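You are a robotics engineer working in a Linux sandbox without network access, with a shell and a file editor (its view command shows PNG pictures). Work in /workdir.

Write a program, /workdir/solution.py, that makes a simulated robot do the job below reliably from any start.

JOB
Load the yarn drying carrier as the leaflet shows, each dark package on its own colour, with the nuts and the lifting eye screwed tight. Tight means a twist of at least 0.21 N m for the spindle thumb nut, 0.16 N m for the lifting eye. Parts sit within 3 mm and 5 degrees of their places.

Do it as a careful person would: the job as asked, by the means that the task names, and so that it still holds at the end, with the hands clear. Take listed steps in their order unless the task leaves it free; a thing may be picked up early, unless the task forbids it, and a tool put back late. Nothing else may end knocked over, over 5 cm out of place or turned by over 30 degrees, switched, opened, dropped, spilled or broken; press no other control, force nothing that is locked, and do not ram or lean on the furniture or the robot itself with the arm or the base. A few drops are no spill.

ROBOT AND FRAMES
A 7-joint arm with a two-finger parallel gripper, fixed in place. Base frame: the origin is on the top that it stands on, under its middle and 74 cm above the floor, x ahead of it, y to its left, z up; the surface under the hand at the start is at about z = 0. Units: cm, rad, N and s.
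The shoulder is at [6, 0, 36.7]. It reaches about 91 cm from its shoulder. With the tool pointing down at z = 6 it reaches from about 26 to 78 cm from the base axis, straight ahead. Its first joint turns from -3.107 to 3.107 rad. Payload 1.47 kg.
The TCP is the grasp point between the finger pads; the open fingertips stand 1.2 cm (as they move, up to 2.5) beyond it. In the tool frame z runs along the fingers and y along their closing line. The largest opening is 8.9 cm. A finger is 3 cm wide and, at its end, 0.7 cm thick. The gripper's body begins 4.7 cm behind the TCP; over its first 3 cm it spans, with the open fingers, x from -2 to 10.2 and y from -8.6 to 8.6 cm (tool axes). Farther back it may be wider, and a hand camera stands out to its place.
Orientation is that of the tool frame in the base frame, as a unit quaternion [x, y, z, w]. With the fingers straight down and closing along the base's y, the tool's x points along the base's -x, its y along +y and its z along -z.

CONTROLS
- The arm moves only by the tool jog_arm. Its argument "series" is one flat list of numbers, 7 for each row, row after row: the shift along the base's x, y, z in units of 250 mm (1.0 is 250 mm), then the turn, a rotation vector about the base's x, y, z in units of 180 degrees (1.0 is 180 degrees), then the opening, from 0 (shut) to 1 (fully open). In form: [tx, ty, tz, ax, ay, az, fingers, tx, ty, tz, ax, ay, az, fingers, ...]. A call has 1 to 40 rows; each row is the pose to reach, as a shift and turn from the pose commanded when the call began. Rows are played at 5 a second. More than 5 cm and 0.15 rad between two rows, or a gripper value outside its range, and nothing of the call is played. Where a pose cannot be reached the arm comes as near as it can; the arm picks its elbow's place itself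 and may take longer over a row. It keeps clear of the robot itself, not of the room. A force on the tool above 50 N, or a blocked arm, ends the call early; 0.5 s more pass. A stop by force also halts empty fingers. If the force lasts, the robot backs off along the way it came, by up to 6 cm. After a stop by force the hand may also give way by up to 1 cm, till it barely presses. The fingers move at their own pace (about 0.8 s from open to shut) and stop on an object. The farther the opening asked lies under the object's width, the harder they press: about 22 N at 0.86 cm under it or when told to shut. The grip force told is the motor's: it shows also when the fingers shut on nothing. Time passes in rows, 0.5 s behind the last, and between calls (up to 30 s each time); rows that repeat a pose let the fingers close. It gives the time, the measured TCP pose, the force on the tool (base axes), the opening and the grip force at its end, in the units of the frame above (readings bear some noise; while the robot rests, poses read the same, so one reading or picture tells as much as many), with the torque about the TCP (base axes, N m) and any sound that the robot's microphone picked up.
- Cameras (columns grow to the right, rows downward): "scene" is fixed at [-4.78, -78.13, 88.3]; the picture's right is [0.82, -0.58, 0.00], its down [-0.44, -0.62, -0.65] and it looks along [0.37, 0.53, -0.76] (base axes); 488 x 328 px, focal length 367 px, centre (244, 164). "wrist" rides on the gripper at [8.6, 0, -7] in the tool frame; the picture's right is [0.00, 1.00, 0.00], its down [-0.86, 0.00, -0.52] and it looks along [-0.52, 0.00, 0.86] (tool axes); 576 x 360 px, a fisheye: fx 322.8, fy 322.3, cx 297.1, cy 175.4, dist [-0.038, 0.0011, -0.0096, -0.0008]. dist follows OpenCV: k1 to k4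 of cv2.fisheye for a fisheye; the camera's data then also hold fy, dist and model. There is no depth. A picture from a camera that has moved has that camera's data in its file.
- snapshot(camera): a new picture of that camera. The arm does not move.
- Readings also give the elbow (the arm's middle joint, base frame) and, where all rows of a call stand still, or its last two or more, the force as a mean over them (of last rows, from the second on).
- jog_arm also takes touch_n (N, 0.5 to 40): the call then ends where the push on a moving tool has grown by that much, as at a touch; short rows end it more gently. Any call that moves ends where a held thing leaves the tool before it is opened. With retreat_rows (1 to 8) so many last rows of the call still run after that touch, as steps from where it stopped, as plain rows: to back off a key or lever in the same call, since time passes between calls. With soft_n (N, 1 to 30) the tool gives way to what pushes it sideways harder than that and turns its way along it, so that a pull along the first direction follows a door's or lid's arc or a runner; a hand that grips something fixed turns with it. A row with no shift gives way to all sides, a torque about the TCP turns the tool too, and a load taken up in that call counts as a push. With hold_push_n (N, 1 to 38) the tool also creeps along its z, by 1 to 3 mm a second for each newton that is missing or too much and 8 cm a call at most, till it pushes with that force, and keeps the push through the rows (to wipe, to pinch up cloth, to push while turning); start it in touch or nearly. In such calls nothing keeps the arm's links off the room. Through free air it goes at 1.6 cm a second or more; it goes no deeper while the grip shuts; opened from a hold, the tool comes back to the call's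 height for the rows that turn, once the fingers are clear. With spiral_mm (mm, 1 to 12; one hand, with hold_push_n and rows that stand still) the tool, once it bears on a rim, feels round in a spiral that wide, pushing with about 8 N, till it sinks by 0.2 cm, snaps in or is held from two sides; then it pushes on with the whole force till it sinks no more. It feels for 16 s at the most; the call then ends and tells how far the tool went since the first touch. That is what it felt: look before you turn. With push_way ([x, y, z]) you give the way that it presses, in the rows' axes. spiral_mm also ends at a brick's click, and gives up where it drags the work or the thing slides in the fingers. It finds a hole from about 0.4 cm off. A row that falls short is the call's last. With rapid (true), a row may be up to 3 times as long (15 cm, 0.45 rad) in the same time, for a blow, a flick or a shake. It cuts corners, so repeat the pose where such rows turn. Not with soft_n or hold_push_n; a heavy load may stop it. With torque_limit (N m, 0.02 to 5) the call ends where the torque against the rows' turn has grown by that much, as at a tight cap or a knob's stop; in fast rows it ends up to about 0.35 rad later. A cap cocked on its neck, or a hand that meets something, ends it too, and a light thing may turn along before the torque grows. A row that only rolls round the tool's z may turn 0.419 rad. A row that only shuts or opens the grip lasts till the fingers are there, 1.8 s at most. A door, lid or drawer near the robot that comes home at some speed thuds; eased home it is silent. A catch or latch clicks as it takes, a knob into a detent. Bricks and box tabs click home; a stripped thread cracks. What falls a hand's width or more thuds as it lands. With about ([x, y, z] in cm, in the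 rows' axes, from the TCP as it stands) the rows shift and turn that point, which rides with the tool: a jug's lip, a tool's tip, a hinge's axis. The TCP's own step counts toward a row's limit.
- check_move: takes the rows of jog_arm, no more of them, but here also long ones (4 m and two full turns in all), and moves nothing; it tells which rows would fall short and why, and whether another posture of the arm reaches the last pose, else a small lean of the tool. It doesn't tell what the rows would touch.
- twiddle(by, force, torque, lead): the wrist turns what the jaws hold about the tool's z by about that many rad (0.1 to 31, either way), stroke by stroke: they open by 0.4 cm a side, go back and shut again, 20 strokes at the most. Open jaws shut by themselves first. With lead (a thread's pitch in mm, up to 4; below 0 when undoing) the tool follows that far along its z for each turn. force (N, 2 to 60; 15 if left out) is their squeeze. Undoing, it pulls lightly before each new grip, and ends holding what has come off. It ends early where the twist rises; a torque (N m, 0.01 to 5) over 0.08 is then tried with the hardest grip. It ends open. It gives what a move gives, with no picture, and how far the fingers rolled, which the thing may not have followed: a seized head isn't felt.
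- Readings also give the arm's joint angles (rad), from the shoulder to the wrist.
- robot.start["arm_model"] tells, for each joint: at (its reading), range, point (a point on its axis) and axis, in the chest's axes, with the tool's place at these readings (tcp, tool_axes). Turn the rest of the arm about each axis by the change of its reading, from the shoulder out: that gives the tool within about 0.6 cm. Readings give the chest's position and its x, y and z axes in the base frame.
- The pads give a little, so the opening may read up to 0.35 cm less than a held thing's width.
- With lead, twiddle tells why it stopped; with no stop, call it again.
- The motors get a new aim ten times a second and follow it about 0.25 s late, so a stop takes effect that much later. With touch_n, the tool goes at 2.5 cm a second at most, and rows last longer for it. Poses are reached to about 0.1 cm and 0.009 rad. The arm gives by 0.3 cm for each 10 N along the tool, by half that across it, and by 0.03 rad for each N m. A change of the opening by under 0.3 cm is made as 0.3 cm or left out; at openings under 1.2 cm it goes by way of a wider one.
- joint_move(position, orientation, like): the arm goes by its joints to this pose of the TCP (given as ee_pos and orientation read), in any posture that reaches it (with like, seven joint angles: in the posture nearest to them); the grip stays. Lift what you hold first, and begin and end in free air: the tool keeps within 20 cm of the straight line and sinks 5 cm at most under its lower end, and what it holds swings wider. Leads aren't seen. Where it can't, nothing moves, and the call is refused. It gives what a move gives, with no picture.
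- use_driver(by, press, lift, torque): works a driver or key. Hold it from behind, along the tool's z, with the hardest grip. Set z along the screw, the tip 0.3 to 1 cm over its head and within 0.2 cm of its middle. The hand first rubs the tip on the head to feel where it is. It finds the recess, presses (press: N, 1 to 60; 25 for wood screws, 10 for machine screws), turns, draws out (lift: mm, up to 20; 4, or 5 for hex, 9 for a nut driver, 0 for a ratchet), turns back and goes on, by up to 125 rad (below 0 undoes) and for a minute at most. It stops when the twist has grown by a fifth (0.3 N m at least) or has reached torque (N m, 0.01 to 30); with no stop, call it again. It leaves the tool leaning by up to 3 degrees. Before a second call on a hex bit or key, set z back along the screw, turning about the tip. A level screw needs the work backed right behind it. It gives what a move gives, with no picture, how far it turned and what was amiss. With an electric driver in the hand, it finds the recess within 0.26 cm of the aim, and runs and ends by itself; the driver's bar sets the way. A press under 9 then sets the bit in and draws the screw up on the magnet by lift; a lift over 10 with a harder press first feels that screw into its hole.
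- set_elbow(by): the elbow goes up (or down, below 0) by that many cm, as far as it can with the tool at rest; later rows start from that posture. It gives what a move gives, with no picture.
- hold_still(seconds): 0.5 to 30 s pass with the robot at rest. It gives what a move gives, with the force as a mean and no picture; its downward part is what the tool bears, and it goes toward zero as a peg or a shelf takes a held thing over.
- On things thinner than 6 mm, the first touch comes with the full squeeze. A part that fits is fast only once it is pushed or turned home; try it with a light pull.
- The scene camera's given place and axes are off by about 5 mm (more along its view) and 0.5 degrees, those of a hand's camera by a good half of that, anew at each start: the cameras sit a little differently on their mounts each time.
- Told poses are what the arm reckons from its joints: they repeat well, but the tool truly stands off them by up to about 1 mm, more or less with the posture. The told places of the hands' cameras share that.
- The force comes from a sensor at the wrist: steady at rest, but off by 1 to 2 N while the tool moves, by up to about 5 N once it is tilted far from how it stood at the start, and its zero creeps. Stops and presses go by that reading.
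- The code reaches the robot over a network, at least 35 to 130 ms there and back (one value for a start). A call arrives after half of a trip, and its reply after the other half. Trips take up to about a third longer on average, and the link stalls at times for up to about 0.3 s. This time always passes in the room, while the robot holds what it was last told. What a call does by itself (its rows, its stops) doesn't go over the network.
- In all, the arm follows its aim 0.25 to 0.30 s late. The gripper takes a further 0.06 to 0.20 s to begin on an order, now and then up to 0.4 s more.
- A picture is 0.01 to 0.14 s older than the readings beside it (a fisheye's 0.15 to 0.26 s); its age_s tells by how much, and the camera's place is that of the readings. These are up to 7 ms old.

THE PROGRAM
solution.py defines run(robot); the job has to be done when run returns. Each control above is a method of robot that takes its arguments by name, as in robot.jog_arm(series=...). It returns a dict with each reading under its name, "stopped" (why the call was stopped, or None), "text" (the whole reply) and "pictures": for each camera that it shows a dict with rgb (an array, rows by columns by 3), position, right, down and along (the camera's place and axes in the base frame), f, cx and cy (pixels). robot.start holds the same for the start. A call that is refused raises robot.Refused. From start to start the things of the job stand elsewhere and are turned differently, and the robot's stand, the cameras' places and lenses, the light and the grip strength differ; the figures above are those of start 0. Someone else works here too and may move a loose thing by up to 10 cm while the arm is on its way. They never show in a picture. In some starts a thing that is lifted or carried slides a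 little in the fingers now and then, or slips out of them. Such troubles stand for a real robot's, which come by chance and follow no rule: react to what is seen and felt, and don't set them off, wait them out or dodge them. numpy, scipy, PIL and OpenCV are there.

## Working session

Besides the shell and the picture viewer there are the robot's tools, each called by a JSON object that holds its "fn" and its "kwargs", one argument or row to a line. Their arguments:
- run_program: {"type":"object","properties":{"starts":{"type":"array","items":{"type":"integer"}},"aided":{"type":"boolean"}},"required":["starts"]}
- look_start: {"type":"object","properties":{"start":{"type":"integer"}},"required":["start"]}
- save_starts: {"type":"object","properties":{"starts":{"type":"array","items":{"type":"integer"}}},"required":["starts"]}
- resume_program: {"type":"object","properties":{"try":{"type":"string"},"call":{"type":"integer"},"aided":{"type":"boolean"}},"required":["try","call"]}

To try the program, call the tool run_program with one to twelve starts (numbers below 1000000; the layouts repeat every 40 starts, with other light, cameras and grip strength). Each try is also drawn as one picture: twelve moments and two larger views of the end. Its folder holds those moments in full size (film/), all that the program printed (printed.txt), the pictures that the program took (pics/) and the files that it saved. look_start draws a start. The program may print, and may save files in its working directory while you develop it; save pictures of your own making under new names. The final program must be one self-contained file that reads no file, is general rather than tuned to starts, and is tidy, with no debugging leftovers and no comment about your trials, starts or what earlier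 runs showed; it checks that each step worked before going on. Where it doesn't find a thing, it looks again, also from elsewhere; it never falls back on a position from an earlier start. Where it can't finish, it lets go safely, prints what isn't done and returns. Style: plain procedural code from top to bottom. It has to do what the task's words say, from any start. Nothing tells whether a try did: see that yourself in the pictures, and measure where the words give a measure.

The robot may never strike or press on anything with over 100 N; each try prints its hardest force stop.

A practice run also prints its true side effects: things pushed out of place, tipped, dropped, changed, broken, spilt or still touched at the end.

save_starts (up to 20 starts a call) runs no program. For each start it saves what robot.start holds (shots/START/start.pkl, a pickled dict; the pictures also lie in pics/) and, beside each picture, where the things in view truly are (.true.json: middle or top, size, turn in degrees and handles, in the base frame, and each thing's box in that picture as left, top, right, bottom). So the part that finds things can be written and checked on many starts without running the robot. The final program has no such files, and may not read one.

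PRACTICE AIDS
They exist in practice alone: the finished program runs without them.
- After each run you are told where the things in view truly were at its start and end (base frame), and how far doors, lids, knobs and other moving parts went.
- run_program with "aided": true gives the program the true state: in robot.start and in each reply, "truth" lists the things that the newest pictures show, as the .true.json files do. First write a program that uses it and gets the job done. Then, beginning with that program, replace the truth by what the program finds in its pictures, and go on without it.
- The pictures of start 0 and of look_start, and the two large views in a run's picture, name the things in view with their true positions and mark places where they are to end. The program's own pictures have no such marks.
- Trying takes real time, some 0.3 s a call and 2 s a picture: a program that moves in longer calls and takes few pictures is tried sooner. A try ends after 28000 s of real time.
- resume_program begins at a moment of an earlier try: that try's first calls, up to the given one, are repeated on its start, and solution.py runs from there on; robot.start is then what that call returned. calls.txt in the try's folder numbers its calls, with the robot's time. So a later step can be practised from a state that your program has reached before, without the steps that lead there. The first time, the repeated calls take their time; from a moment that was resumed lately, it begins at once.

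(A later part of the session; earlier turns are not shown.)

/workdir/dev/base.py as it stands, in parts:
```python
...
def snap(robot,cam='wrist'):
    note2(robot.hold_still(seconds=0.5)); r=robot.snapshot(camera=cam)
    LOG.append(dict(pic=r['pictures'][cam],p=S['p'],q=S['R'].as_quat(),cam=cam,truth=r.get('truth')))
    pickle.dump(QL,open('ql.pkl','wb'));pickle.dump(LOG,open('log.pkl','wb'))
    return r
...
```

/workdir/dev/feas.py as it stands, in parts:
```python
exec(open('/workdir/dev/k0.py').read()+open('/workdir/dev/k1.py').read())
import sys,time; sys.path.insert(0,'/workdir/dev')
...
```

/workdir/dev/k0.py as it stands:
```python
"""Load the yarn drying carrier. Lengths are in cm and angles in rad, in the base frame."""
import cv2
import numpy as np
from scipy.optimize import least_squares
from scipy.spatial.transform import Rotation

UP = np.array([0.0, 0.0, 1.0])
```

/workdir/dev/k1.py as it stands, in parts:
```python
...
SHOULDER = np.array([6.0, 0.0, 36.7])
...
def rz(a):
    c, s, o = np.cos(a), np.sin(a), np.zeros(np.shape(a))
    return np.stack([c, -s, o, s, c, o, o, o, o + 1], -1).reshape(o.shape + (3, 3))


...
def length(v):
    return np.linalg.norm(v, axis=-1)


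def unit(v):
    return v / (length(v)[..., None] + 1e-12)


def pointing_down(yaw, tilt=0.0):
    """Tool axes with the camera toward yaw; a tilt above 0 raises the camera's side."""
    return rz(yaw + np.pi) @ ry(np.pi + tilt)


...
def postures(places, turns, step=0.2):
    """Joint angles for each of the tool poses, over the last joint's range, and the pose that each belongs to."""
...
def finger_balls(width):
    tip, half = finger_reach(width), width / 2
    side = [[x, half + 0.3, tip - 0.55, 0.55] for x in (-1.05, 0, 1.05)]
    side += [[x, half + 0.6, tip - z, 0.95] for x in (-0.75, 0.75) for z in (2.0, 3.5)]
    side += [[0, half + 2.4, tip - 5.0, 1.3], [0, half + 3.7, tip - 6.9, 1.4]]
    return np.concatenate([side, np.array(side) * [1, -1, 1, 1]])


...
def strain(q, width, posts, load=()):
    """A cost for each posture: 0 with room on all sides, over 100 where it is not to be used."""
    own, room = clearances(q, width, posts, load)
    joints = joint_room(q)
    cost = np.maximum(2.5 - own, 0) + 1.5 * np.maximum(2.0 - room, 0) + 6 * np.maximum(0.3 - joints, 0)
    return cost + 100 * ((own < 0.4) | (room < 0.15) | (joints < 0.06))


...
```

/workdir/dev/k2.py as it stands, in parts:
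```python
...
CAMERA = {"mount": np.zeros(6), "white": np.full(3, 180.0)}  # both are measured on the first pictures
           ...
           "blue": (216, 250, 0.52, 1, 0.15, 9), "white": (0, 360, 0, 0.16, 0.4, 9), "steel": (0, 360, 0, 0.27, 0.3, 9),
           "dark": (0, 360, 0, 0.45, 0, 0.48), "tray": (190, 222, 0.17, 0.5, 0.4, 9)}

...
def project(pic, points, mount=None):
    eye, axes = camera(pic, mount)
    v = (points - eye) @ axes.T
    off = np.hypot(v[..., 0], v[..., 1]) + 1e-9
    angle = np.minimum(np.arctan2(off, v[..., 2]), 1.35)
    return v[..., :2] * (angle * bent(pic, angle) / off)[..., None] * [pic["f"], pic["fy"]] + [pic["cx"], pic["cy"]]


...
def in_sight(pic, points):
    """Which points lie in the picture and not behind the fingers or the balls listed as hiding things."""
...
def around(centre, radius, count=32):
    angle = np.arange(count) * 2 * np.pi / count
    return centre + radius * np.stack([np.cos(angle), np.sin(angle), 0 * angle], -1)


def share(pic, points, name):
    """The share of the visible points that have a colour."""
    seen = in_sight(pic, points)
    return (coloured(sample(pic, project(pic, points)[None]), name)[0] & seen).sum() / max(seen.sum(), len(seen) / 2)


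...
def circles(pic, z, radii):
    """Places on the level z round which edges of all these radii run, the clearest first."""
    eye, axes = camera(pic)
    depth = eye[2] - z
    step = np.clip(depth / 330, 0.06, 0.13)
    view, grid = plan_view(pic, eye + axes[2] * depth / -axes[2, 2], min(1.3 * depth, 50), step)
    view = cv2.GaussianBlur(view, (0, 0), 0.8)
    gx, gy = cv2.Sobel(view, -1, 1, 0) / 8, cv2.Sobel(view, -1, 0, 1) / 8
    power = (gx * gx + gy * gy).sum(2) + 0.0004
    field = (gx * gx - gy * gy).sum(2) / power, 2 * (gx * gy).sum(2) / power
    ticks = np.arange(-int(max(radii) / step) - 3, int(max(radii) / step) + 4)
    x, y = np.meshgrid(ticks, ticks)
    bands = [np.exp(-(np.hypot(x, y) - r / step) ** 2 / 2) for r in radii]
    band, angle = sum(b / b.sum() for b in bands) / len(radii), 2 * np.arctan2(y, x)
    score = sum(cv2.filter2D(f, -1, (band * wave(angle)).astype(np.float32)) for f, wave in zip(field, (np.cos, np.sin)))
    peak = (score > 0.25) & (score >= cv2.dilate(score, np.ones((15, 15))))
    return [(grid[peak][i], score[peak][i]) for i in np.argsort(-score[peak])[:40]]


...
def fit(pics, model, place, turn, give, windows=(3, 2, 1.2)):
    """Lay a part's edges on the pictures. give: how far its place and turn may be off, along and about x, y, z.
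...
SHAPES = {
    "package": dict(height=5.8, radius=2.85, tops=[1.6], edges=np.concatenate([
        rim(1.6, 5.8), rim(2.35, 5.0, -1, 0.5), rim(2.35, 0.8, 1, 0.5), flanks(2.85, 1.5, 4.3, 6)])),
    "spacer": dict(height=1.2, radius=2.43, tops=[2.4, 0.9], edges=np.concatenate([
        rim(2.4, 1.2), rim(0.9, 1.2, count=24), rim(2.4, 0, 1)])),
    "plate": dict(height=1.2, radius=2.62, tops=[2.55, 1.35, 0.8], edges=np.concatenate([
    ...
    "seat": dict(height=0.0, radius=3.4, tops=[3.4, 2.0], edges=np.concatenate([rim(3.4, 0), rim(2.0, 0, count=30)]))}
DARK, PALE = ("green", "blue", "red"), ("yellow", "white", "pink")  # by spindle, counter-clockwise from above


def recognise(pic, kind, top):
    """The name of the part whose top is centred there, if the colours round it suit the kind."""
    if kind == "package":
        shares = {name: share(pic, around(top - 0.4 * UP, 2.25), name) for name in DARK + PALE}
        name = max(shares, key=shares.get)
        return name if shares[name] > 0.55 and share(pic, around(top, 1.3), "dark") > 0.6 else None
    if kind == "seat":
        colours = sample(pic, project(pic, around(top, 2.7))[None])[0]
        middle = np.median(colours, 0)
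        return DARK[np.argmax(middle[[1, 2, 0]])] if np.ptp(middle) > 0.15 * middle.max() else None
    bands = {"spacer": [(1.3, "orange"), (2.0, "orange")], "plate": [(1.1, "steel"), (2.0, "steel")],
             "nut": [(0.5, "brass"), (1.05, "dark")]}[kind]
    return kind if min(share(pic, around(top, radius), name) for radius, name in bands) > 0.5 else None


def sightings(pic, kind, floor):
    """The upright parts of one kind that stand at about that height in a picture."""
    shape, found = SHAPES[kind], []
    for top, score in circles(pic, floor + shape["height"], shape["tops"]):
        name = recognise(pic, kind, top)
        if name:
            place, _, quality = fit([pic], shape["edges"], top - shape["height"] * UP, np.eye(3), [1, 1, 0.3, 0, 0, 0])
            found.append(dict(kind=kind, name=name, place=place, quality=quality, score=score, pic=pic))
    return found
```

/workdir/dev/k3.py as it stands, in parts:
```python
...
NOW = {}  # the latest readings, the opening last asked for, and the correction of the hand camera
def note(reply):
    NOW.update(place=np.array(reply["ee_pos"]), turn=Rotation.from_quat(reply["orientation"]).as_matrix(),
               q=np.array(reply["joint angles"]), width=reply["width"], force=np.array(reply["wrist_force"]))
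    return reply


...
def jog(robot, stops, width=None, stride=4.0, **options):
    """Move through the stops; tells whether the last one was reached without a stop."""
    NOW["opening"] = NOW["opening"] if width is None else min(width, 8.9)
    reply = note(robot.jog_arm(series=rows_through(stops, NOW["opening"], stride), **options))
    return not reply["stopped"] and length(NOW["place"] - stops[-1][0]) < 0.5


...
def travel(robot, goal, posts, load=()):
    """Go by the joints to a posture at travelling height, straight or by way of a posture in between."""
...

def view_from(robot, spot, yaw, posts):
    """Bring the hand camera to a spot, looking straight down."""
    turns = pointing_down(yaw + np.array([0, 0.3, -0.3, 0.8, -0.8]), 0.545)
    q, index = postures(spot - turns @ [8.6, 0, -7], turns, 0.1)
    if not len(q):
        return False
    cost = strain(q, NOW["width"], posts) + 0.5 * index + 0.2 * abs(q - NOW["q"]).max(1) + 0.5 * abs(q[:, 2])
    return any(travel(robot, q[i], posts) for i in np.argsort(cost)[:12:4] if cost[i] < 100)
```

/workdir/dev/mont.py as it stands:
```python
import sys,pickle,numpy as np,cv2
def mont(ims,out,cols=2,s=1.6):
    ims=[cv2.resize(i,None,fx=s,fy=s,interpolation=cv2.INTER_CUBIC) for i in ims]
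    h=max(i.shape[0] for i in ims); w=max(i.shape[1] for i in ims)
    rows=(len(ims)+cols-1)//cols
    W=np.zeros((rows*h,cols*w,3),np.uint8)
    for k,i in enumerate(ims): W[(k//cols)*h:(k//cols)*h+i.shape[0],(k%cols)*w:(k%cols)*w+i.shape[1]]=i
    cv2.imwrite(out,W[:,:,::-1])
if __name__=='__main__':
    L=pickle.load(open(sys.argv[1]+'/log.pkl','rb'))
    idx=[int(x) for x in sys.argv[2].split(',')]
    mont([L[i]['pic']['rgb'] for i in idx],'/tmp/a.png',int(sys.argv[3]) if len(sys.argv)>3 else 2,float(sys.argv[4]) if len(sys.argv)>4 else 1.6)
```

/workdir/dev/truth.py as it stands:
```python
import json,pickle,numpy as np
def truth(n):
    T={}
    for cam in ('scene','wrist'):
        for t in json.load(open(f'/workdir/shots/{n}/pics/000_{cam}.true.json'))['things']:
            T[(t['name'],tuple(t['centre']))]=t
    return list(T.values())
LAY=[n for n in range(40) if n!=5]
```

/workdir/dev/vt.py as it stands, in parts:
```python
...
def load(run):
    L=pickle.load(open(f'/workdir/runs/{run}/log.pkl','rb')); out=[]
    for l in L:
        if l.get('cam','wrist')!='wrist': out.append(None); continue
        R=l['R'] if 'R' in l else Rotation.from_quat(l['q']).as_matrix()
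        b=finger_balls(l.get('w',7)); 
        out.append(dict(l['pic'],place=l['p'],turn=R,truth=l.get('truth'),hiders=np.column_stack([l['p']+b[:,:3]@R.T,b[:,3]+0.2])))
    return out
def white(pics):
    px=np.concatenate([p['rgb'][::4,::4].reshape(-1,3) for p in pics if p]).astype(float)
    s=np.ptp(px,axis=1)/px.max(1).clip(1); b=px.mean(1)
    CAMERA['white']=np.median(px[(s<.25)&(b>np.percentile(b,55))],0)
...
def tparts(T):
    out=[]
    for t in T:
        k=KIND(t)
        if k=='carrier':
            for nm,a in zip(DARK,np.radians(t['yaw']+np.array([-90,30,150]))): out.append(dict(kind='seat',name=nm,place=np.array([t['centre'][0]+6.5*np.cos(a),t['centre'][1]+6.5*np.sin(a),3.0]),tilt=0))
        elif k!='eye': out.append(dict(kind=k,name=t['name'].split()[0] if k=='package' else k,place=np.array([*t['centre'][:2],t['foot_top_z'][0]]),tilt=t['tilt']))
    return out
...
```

View /tmp/a.png

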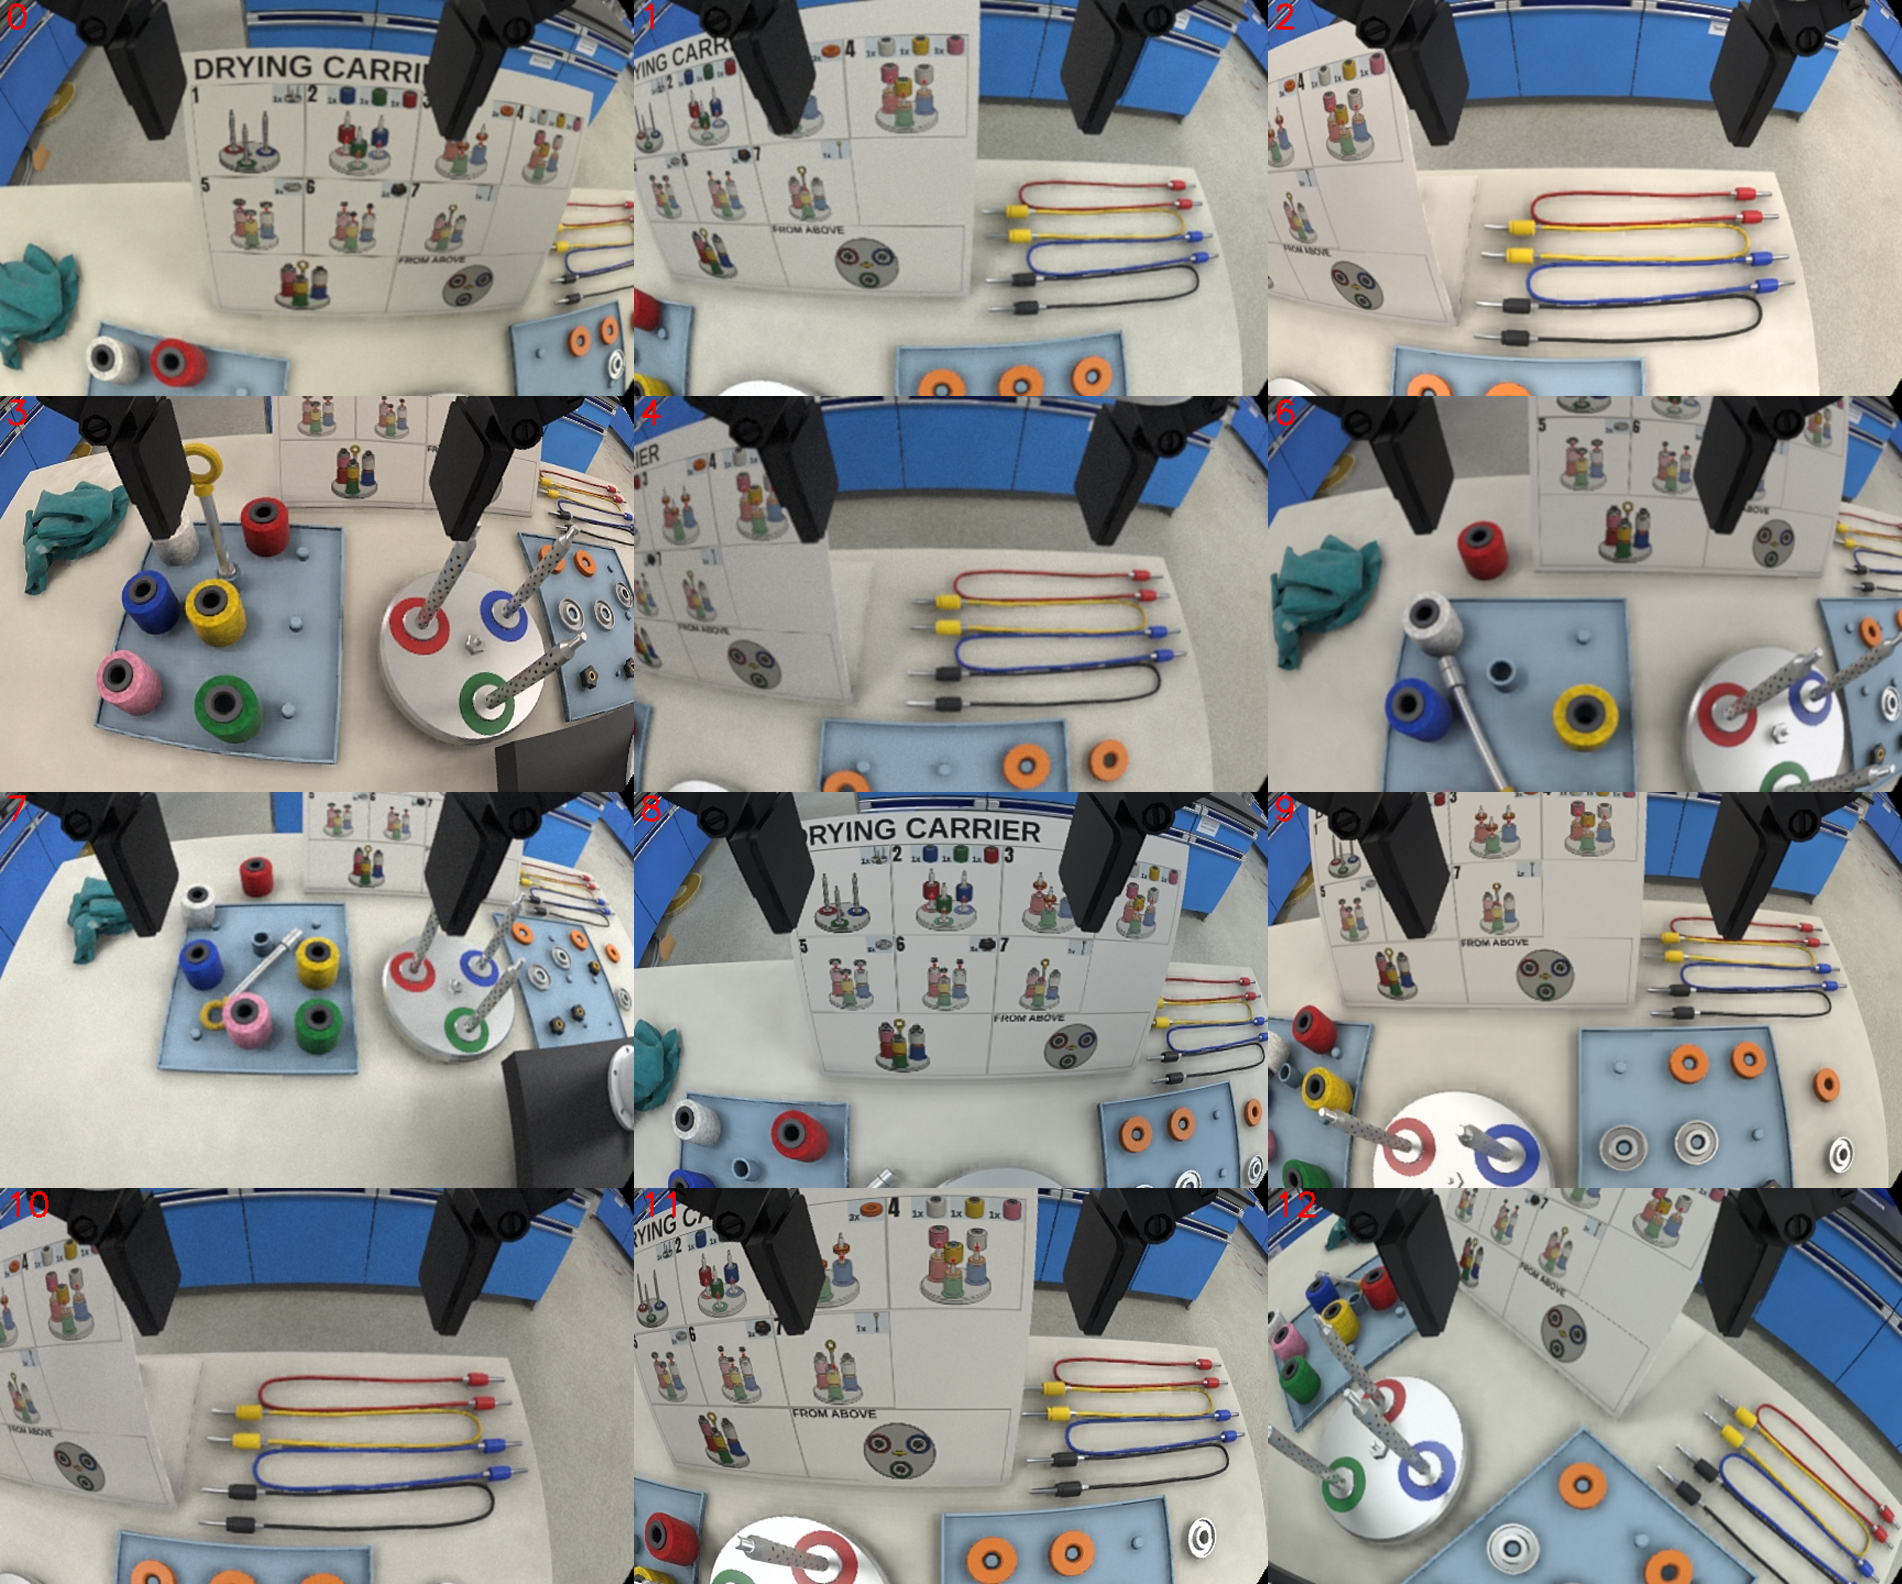

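```bash
cd /workdir; cat > /tmp/ext.py <<'E'
import sys; sys.path.insert(0,'/workdir/dev')
from truth import *
import cv2
im=np.full((900,600,3),255,np.uint8)
def px(x,y): return int(100+x*5),int(450-y*5)
for r in (20,40,60,80): cv2.circle(im,px(6,0),r*5,(200,200,200),1)
rel=np.full((900,600,3),255,np.uint8)
for n in LAY:
    T=truth(n); c=[t for t in T if 'carrier' in t['name']][0]
    for t in T:
        col=(255,0,0) if 'yarn' in t['name'] else (0,0,0) if 'carrier' in t['name'] else (0,200,200) if 'eye' in t['name'] else (0,128,255)
        cv2.circle(im,px(*t['centre'][:2]),4 if 'eye' in t['name'] or 'carrier' in t['name'] else 2,col,-1)
        a=np.radians(c['yaw']+90); d=np.array(t['centre'][:2])-c['centre'][:2]
        cv2.circle(rel,px(40+d[0]*np.cos(a)+d[1]*np.sin(a),-d[0]*np.sin(a)+d[1]*np.cos(a)),2,col,-1)
        if 'eye' in t['name']: print(n,t['centre'],t['size'],t['tilt'],t['foot_top_z'])
for r in (20,40,60): cv2.circle(rel,px(40,0),r*5,(200,200,200),1)
cv2.imwrite('/tmp/a.png',np.hstack([im,rel]))
E
python3 /tmp/ext.py
```

```text
14 [51.4, 21.4, 1.4] [4.5, 2.0, 20.0] 90 [-0.1, 2.9]
```

View /tmp/a.png

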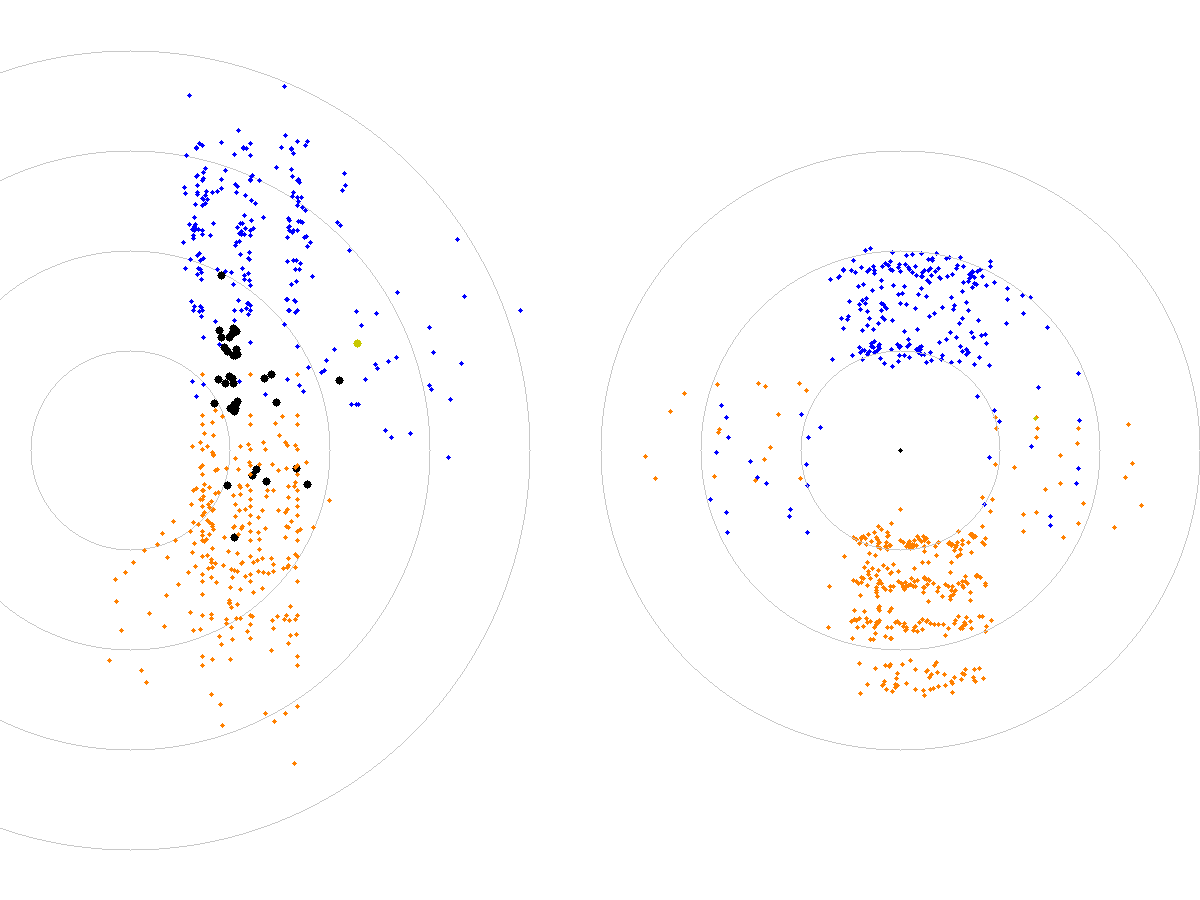

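```bash
cd /workdir; python3 dev/mont.py runs/006_start33 4,11,18,25 2 1.7; cp /tmp/a.png /tmp/b.png; python3 dev/mont.py runs/008_start33 3,4,5,6 2 1.7
```

```text
(no output)
```

View /tmp/b.png

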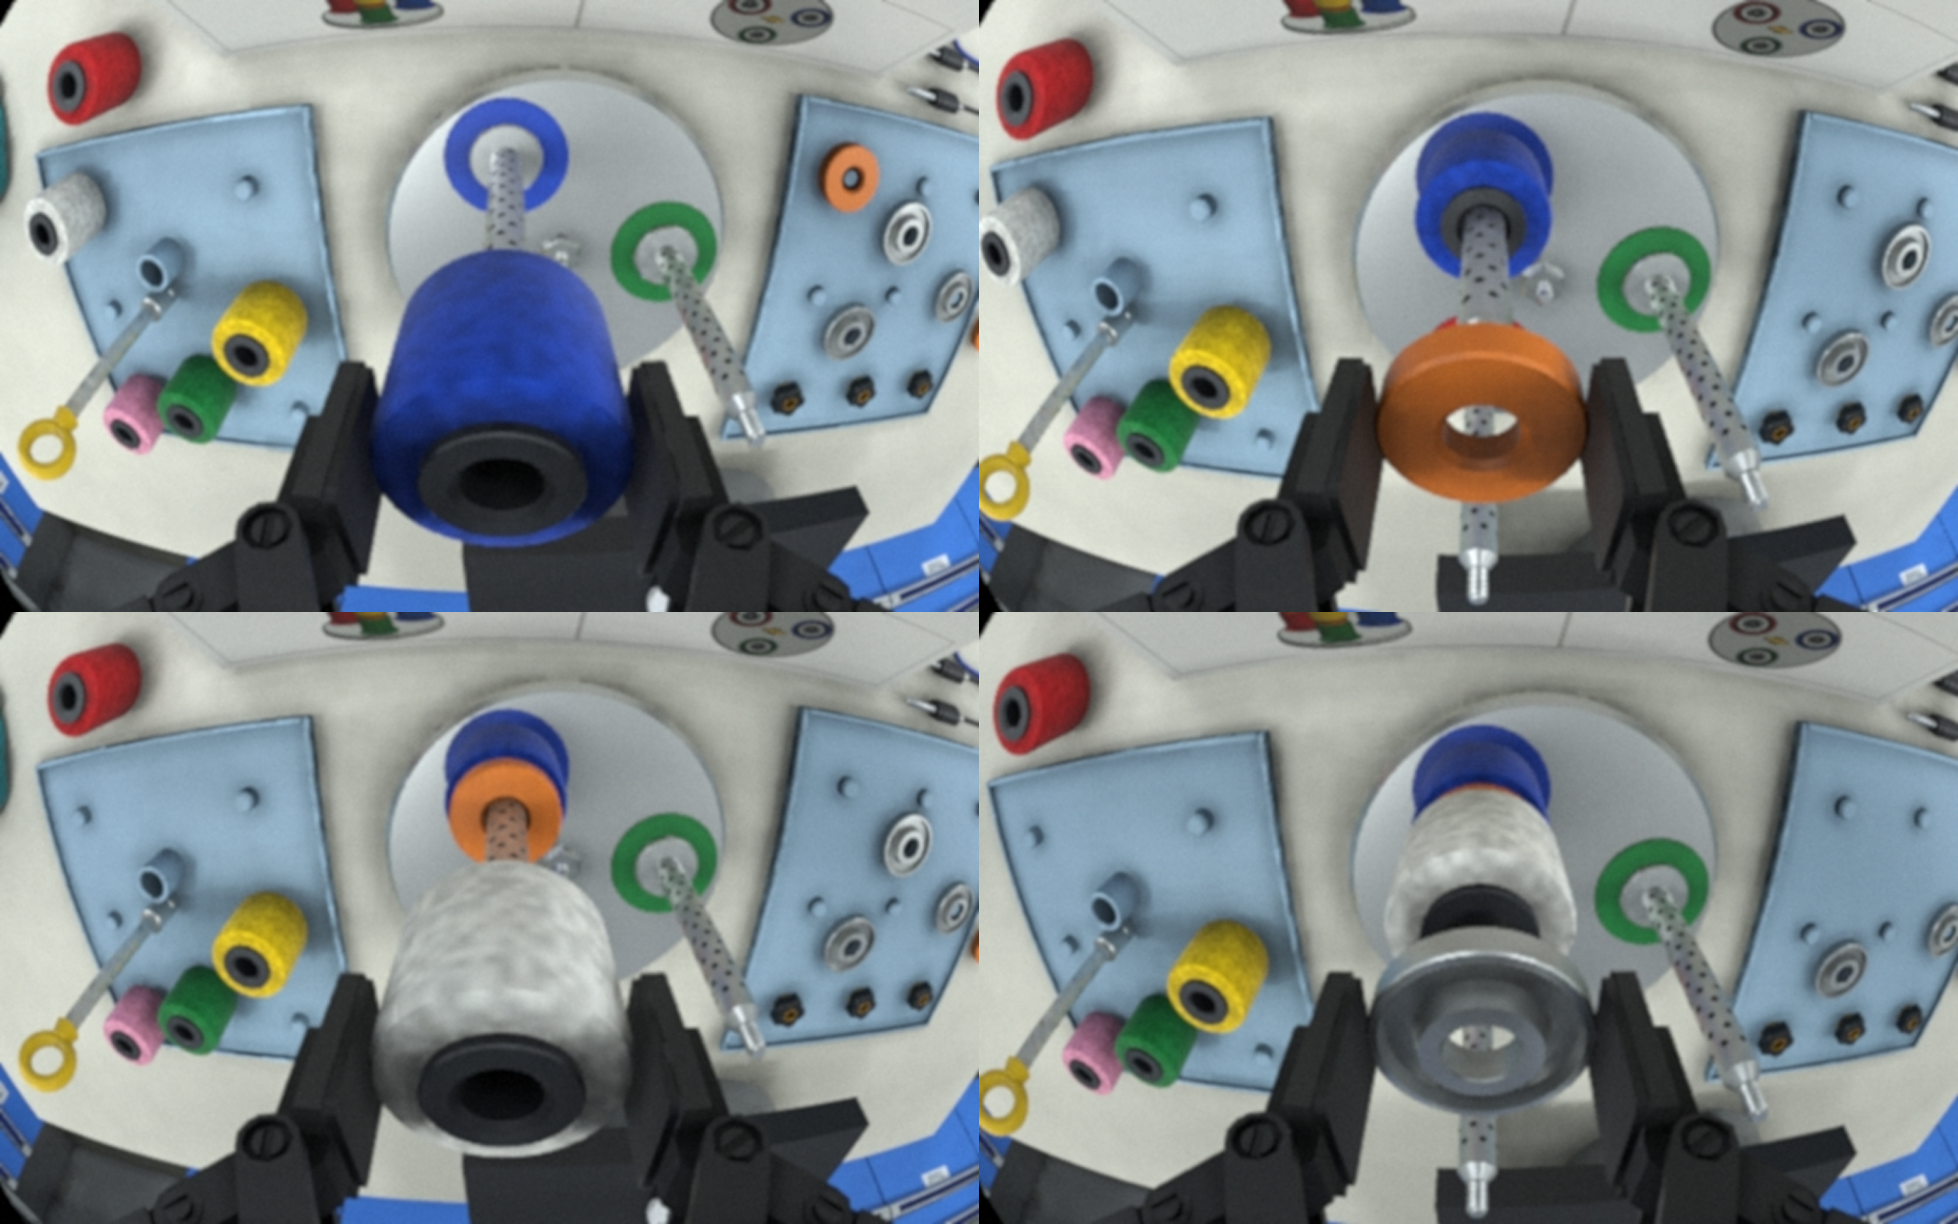

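View /tmp/a.png

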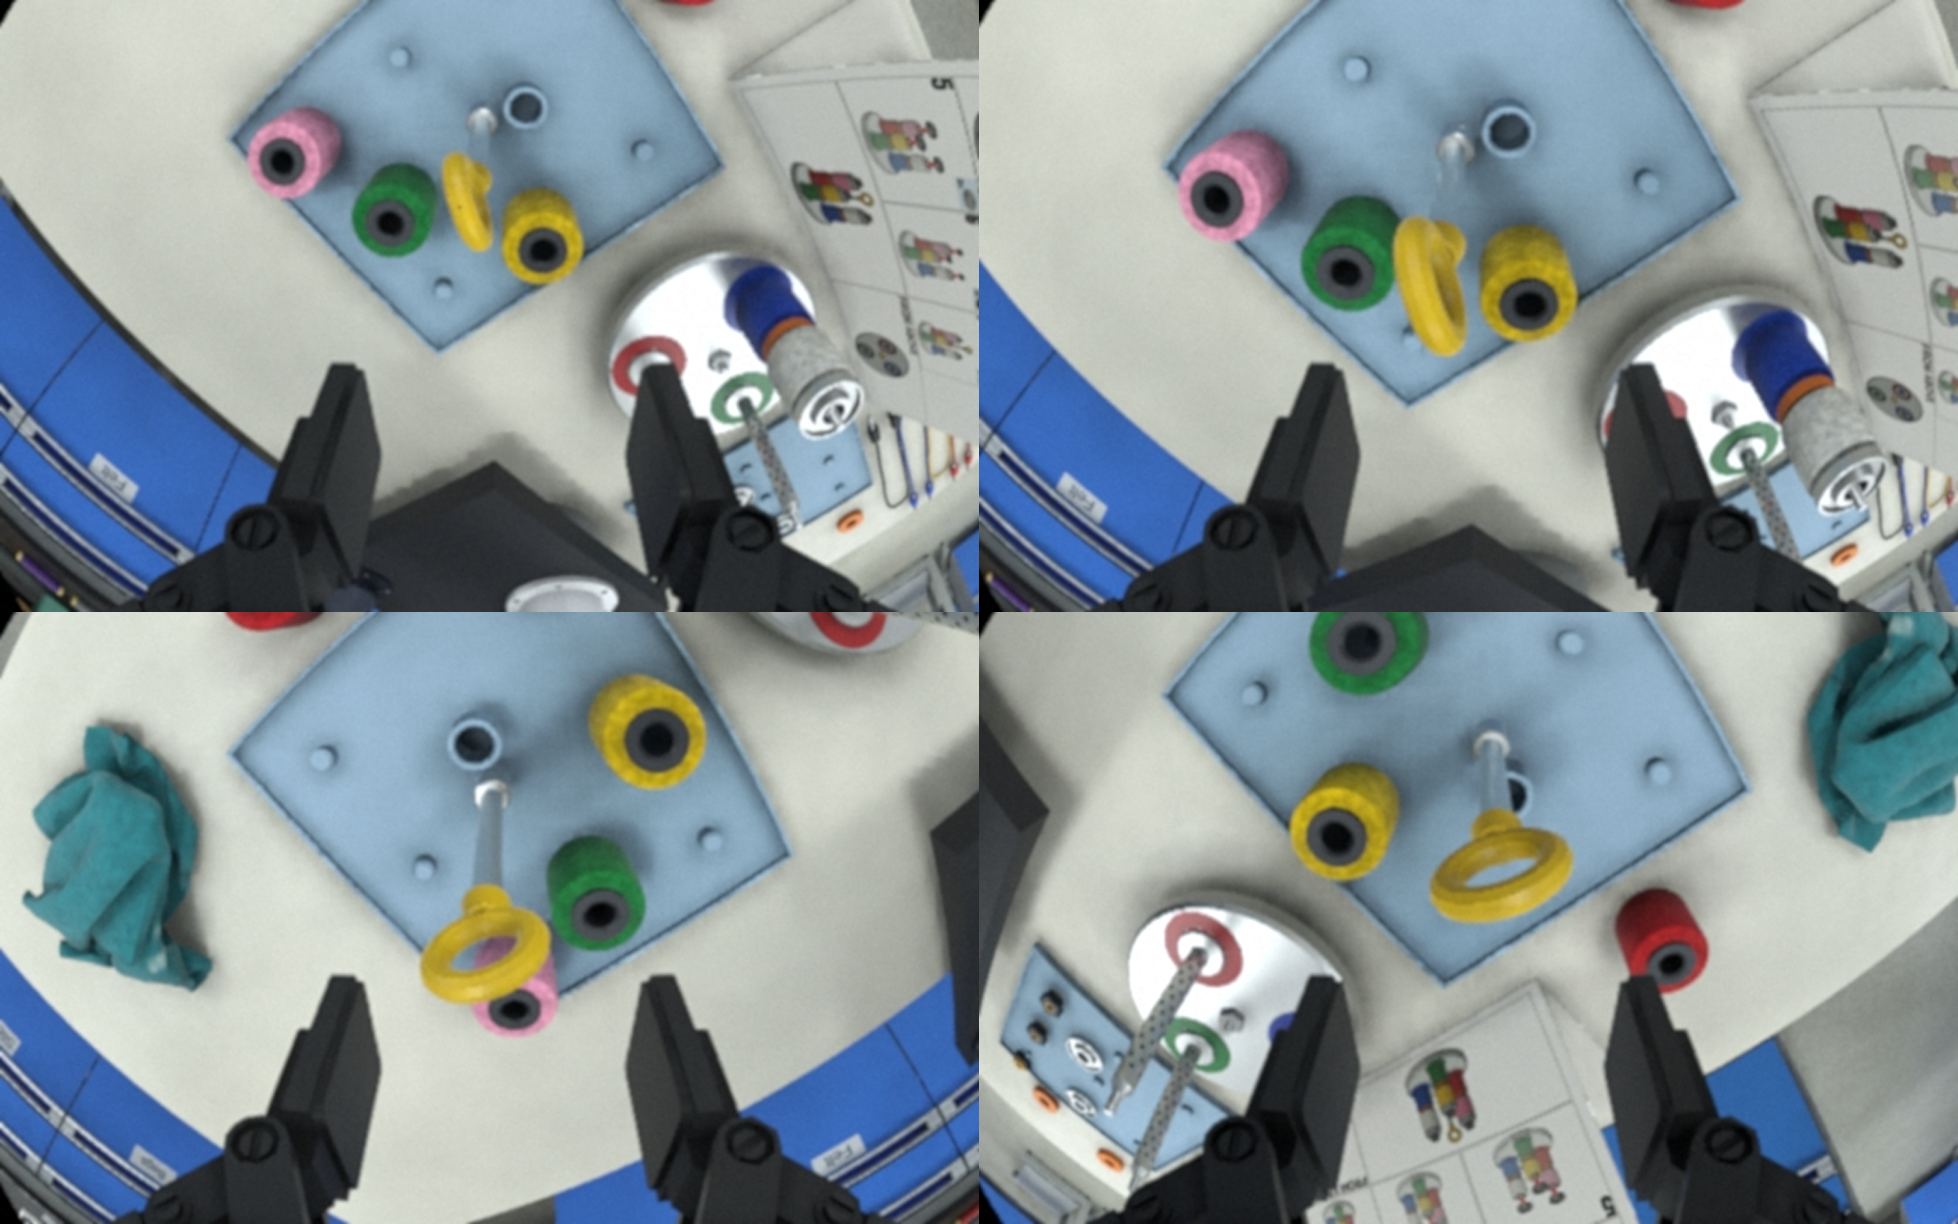

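```bash
cd /workdir; for r in 007 010 011 012; do echo == $r; grep -n -i twiddle runs/${r}_start33/calls.txt | cut -c1-200 | tail -8; done; grep -h -i -E "stroke|twidd" runs/007_start33/printed.txt | cut -c1-420 | head -8; tail -5 runs/012_start33/printed.txt | cut -c1-500
```

```text
== 007
123:123 174.4 s twiddle
126:126 240.5 s twiddle
== 010
170:170 258.3 s twiddle
== 011
170:170 258.3 s twiddle
187:187 287.9 s twiddle
190:190 301.6 s twiddle
193:193 327.3 s twiddle
196:196 344.0 s twiddle
234:234 394.3 s twiddle
237:237 397.8 s twiddle
== 012
TW {'by': 3, 'lead': 1.25, 'torque': 0.3} {'stopped': None, 't': 174.4, 'ee_pos': [39.81, 18.18, 20.81], 'orientation': [0.917, -0.399, -0.003, 0.002], 'wrist_force': [-0.2, -0.4, -0.1], 'mean force': [-0.06, -0.39, -0.2], 'wrist_torque': [0.06, -0.02, 0.0], 'width': 4.64, 'gripper_force': 0.0, 'joint angles': [-0.379, -0.136, 0.874, 2.513, 0.162, 0.728, 1.19], 'elbow': [6.9, 4.0, 66.2], 'stops so far': '1, the harde
TW {'by': 31, 'lead': 1.25, 'torque': 0.3} {'stopped': None, 't': 240.5, 'ee_pos': [39.83, 18.25, 20.48], 'orientation': [-0.265, 0.964, -0.004, 0.003], 'wrist_force': [0.2, -0.3, -0.2], 'mean force': [0.16, -0.29, -0.11], 'wrist_torque': [0.04, 0.03, 0.0], 'width': 4.73, 'gripper_force': 0.1, 'joint angles': [-0.098, -0.103, 0.597, 2.525, 0.077, 0.696, 3.046], 'elbow': [7.6, 2.81, 66.3], 'stops so far': '1, the hard
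417 523.5222373008728
would fall short: row 35, 36, 37, 38, 39, 40 (row 35: the arm would meet the robot's body; short by 0.3 cm and 0.0 rad; no clear posture reaches the last pose from here)
```

```bash
cd /workdir; grep -h "^TW" runs/007_start33/printed.txt | sed 's/.*stops so far//' | cut -c1-700; sed -n 120,128p runs/007_start33/calls.txt; grep -h -i "rolled" runs/011_start33/printed.txt | sed 's/.*stops so far//' | cut -c1-300 | head
```

```text
': '1, the hardest at 50 N', 'fingers rolled': 3.002, 'strokes': 3} 27.9
': '1, the hardest at 50 N', 'fingers rolled': 17.628, 'strokes': 7} 102.0
120 156.4 s jog_arm
121 157.5 s hold_still
122 157.6 s snapshot
123 174.4 s twiddle
124 175.6 s hold_still
125 175.7 s snapshot
126 240.5 s twiddle
127 241.6 s hold_still
128 241.7 s snapshot
TW {'by': 2, 'torque': 0.3, 'lead': 1.25} t 287.9 [39.79, 18.19, 19.58] w 4.47 F [0.1, -0.3, -0.1] T [0.05, 0.03, 0.0] q [0.24, -0.07, 0.26, 2.54, 0.02, 0.66, 0.57] {'mean force': '[0.2, -0.17, -0.09]', 'fingers rolled': '0.0', 'strokes': '2'}
TW {'by': 2, 'torque': 0.45, 'lead': 1.25} t 301.6 [39.78, 18.2, 19.55] w 4.47 F [0.1, -0.4, -0.1] T [0.04, 0.02, 0.0] q [0.23, -0.07, 0.26, 2.54, 0.02, 0.66, 0.71] {'mean force': '[0.03, -0.3, -0.07]', 'fingers rolled': '0.0', 'strokes': '2'}
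TW {'by': 2, 'torque': 0.6, 'lead': 1.25} t 327.3 [39.8, 18.23, 19.53] w 4.52 F [-0.1, -0.3, -0.2] T [0.04, 0.01, 0.01] q [0.2, -0.06, 0.3, 2.54, 0.02, 0.66, 1.64] {'mean force': '[-0.17, -0.17, -0.17]', 'fingers rolled': '2.007', 'strokes': '4'}
TW {'by': 2, 'torque': 0.9, 'lead': 1.25} t 344.0 [39.81, 18.15, 19.51] w 4.67 F [-0.1, -0.1, 0.0] T [0.03, 0.0, 0.0] q [0.15, -0.07, 0.34, 2.54, 0.02, 0.66, 2.57] {'mean force': '[-0.27, -0.3, -0.07]', 'fingers rolled': '2.007', 'strokes': '2'}
TW {'by': 2, 'torque': 0.25, 'lead': 1.25} t 394.3 [34.28, 15.15, 11.11] w 0.0 F [-0.1, -0.2, 0.0] T [0.04, 0.0, 0.0] q [-1.03, -0.69, 1.72, 2.68, 1.14, 0.74, 3.06] {'mean force': '[-0.48, -0.1, -0.12]', 'fingers rolled': '0.0', 'strokes': '0'}
TW {'by': 2, 'torque': 0.4, 'lead': 1.25} t 397.8 [34.28, 15.15, 11.11] w 0.0 F [-1.0, 0.0, -0.3] T [-0.02, -0.03, 0.05] q [-1.03, -0.69, 1.72, 2.68, 1.14, 0.74, 3.06] {'mean force': '[-0.48, -0.12, -0.12]', 'fingers rolled': '0.0', 'strokes': '0'}
```

```bash
cd /workdir; python3 - <<'E'
s=open('dev/k2.py').read()
a=s.index('def recognise(')
s=s[:a]+'''def recognise(pic, kind, top):
    """The name of the part whose top is centred there, if the colours round it suit the kind."""
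    if kind == "package":
        shares = {name: share(pic, around(top - 0.4 * UP, 2.25), name) for name in DARK + PALE}
        name = max(shares, key=shares.get)
        return name if shares[name] > 0.55 and share(pic, around(top, 1.3), "dark") > 0.6 else None
    if kind == "seat":
        shares = {name: share(pic, around(top, 2.7), name + " ring") for name in DARK}
        name = max(shares, key=shares.get)
        return name if shares[name] > 0.55 and share(pic, around(top, 3.9), name + " ring") < 0.4 else None
    bands = {"spacer": [(1.3, "orange"), (2.0, "orange")], "plate": [(1.1, "steel"), (2.0, "steel")],
             "nut": [(0.5, "brass"), (1.05, "dark")]}[kind]
    return kind if min(share(pic, around(top, radius), name) for radius, name in bands) > 0.5 else None


def sightings(pic, kind, floor):
    """The upright parts of one kind that stand at about that height in a picture."""
    shape, found = SHAPES[kind], []
    for top, score in circles(pic, floor + shape["height"], shape["tops"]):
        name = recognise(pic, kind, top)
        if name:
            place, _, quality = fit([pic], shape["edges"], top - shape["height"] * UP, np.eye(3), [1, 1, 0.3, 0, 0, 0])
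            if quality > 0.6:
                found.append(dict(kind=kind, name=name, place=place, merit=score * (quality - 0.5), pic=pic,
                                  pixel=project(pic, place + shape["height"] * UP)))
    return found


def grouped(found):
    """The sightings of each part put together, the best seen part first."""
    groups = []
    for one in sorted(found, key=lambda s: -s["merit"]):
        same = [g for g in groups if (g[0]["kind"], g[0]["name"]) == (one["kind"], one["name"])
                and length(g[0]["place"] - one["place"]) < 2.4]
        if same:
            same[0].append(one)
        else:
            groups.append([one])
    return sorted(groups, key=lambda g: -sum(s["merit"] for s in g))


def calibrate(groups):
    """Find how the camera sits on its mount, so that the sightings of each part agree."""
    groups = [g for g in groups if len(g) > 1 and sum(s["merit"] for s in g) > 0.3]
    tops = np.array([g[0]["place"] + SHAPES[g[0]["kind"]]["height"] * UP for g in groups]).reshape(-1, 3)
    seat = np.array([g[0]["kind"] == "seat" for g in groups], bool)
    levels = np.array([SHAPES[g[0]["kind"]]["height"] for g in groups]) + np.where(seat, SEAT_Z, 0.4)
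    spread = np.array([0.3] * 3 + [0.006] * 3)

    def misses(x):
        points = x[6:].reshape(-1, 3)
        off = [project(s["pic"], p, x[:6] * spread) - s["pixel"] for g, p in zip(groups, points) for s in g]
        return np.concatenate([np.ravel(off) / 0.5, x[:6] / 2, (points[:, 2] - levels) / np.where(seat, 0.05, 0.4)])

    first = np.concatenate([CAMERA["mount"] / spread, tops.ravel()])
    CAMERA["mount"] = least_squares(misses, first, loss="soft_l1", max_nfev=25).x[:6] * spread
'''
s=s.replace('''"dark": (0, 360, 0, 0.45, 0, 0.48), "tray": (190, 222, 0.17, 0.5, 0.4, 9)}''','''"dark": (0, 360, 0, 0.45, 0, 0.48), "tray": (190, 222, 0.17, 0.5, 0.4, 9),
           "green ring": (105, 162, 0.13, 1, 0.15, 9), "blue ring": (216, 255, 0.13, 1, 0.15, 9),
           "red ring": (340, 375, 0.13, 1, 0.2, 9)}''')
s=s.replace("peak = (score > 0.25)","peak = (score > 0.36)")
s=s.replace('''DARK, PALE =''','''SEAT_Z = 3.0
DARK, PALE =''')
open('dev/k2.py','w').write(s)
E
cat > /tmp/t1.py <<'E'
exec(open('/workdir/dev/vt.py').read())
for n in (0,7,9,12,15,23):
    pics=load(f'013_start{n}'); white(pics); CAMERA['mount']=np.zeros(6); T=tparts(truth(n)); t0=time.time()
    F=[s for p in pics for k in SHAPES for s in sightings(p,k,3.0 if k=='seat' else .4)]
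    G=grouped(F); t1=time.time(); calibrate(G); t2=time.time()
    print(n,'t %.0f %.0f'%(t1-t0,t2-t1),'mount',CAMERA['mount'][:3],np.degrees(CAMERA['mount'][3:]))
    E=[];bad=[]
    for g in G:
        s=g[0]; P=[p for p in pics if in_sight(p,s['place'][None])[0]]
        pl,_,q=fit([x['pic'] for x in g],SHAPES[s['kind']]['edges'],np.mean([x['place'] for x in g],0),np.eye(3),[1,1,.4,0,0,0],(5,3,2,1.2))
        m=[t for t in T if t['name']==s['name'] and t['kind']==s['kind'] and length(t['place']-pl)<2]
        mer=sum(x['merit'] for x in g)
        if m: E.append([*(pl-m[0]['place']),q,mer,len(g)]); m[0]['ok']=1
        else: bad.append('%s %s %.2f/%d q%.2f'%(s['kind'][:4],s['name'][:4],mer,len(g),q))
    E=np.array(E); print('  err mean',E[:,:3].mean(0),'sd',E[:,:3].std(0),'max',abs(E[:,:3]).max(0),'minq %.2f minmerit %.2f'%(E[:,3].min(),E[:,4].min()))
    print('  missed',[t['name'] for t in T if 'ok' not in t],'false',bad[:8])
E
python3 /tmp/t1.py
```

```text
0 t 12 1 mount [-0.02 -0.14 -0.31] [ 0.43 -0.08  0.18]
  err mean [0.06 0.04 0.02] sd [0.04 0.06 0.14] max [0.11 0.12 0.31] minq 0.73 minmerit 0.34
  missed [] false []
7 t 11 1 mount [-0.03  0.16 -0.05] [-0.02  0.2  -0.14]
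  err mean [-0.1  -0.05  0.19] sd [0.14 0.05 0.23] max [0.5  0.14 0.77] minq 0.70 minmerit 0.28
  missed ['pink', 'blue', 'white', 'nut'] false ['plat plat 0.08/1 q0.41', 'plat plat 0.07/1 q0.66', 'plat plat 0.05/1 q0.62', 'plat plat 0.05/1 q0.63', 'plat plat 0.05/1 q0.63', 'plat plat 0.05/1 q0.62', 'plat plat 0.05/1 q0.58']
9 t 11 1 mount [0.16 0.21 0.2 ] [0.2  0.11 0.17]
  err mean [-0.12 -0.2   0.23] sd [0.07 0.17 0.18] max [0.32 0.79 0.52] minq 0.56 minmerit 0.42
  missed ['white'] false []
12 t 11 1 mount [ 0.28  0.25 -0.35] [ 0.09 -0.26 -0.12]
  err mean [ 0.11  0.02 -0.  ] sd [0.25 0.27 0.35] max [0.97 0.84 0.9 ] minq 0.60 minmerit 0.24
  missed [] false ['plat plat 0.10/2 q0.62', 'plat plat 0.07/1 q0.65', 'plat plat 0.05/1 q0.63', 'plat plat 0.04/1 q0.60']
15 t 10 1 mount [ 0.08  0.3  -0.44] [ 0.48 -0.15  0.17]
  err mean [ 0.14 -0.03 -0.03] sd [0.35 0.2  0.25] max [0.92 0.7  0.6 ] minq 0.50 minmerit 0.29
  missed ['green'] false ['plat plat 0.06/1 q0.64']
23 t 13 1 mount [ 0.3   0.29 -0.34] [ 0.08  0.19 -0.19]
  err mean [ 0.   -0.21  0.27] sd [0.11 0.19 0.34] max [0.32 0.82 1.3 ] minq 0.71 minmerit 0.31
  missed ['blue'] false ['pack whit 0.08/1 q0.45', 'plat plat 0.05/1 q0.62', 'plat plat 0.04/1 q0.57']
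```

```bash
cd /workdir; python3 - <<'E'
s=open('dev/k3.py').read()
a=s.index('def view_from(')
s=s[:a]+'''def snap(robot):
    """A picture from the hand at rest, with the balls that hide things in it."""
    note(robot.hold_still(seconds=0.5))
    pic = robot.snapshot(camera="wrist")["pictures"]["wrist"]
    pic = dict(pic, **{key: np.array(pic[key], float) for key in ("position", "right", "down", "along")})
    return dict(pic, hiders=placed(finger_balls(NOW["width"]) + [0, 0, 0, 0.2], NOW["place"], NOW["turn"]))


def view(robot, target, side, posts):
    """Bring the hand camera high over a spot of the table, looking straight down; side picks the way round."""
    out = np.subtract(target[:2], SHOULDER[:2])
    yaws = np.arctan2(out[1], out[0]) + side * np.array([1.2, 1.5, 0.9, 2.0, 0.4])
    turns = pointing_down(yaws, 0.545)
    spots = [*(SHOULDER[:2] + unit(out) * np.clip(length(out), 30, 62)), 45] - rz(yaws) @ [6, 0, 0]
    q, index = postures(spots - turns @ [8.6, 0, -7], turns, 0.1)
    if not len(q):
        return False
    cost = strain(q, NOW["width"], posts) + 0.5 * index + 0.2 * abs(q - NOW["q"]).max(1) + 0.5 * abs(q[:, 2])
    return any(travel(robot, q[i], posts) for i in np.argsort(cost)[:12:4] if cost[i] < 100)
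'''
open('dev/k3.py','w').write(s)
s=open('dev/k1.py').read()
s=s.replace('''def pointing_down(''','''def placed(balls, place, turn):
    return np.column_stack([place + balls[:, :3] @ turn.T, balls[:, 3]])


def pointing_down(''',1)
open('dev/k1.py','w').write(s)
E
cat > dev/e1.py <<'E'
import pickle,time
def run(robot):
    note(robot.start); NOW['opening']=8.9; L=[]; pics=[]
    posts=np.array([[500,0,1,1.]])
    jog(robot,[(np.array([*NOW['place'][:2],max(40,NOW['place'][2])]),NOW['turn'])])
    def go(t,side):
        ok=view(robot,t,side,posts)
        if not ok: print('no view',t,side)
        p=snap(robot); pics.append(p); L.append(dict(pic=p,p=NOW['place'],R=NOW['turn'],w=NOW['width']))
    for az,side in [(-80,-1),(-35,-1),(10,-1),(55,-1),(68,1),(25,1),(-18,1),(-62,1)]:
        go(SHOULDER+rz(np.radians(az))@[45,0,0],side)
    px=np.concatenate([p['rgb'][::4,::4].reshape(-1,3) for p in pics]).astype(float)
    s=np.ptp(px,axis=1)/px.max(1).clip(1); b=px.mean(1)
    CAMERA['white']=np.median(px[(s<.25)&(b>np.percentile(b,55))],0)
    G=grouped([s for p in pics for k in ('package','spacer','nut') for s in sightings(p,k,.4)])
    G=[g for g in G if sum(s['merit'] for s in g)>.15]
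    a=np.mean([g[0]['place'] for g in G if g[0]['kind']=='package'],0); b=np.mean([g[0]['place'] for g in G if g[0]['kind']!='package'],0)
    for t,side in [(b,1),(a,1),(a,-1),(b,-1)]: go(t,side)
    pickle.dump(L,open('log.pkl','wb'))
E
cat dev/k0.py dev/k1.py dev/k2.py dev/k3.py dev/e1.py > solution.py
```

```text
(no output)
```

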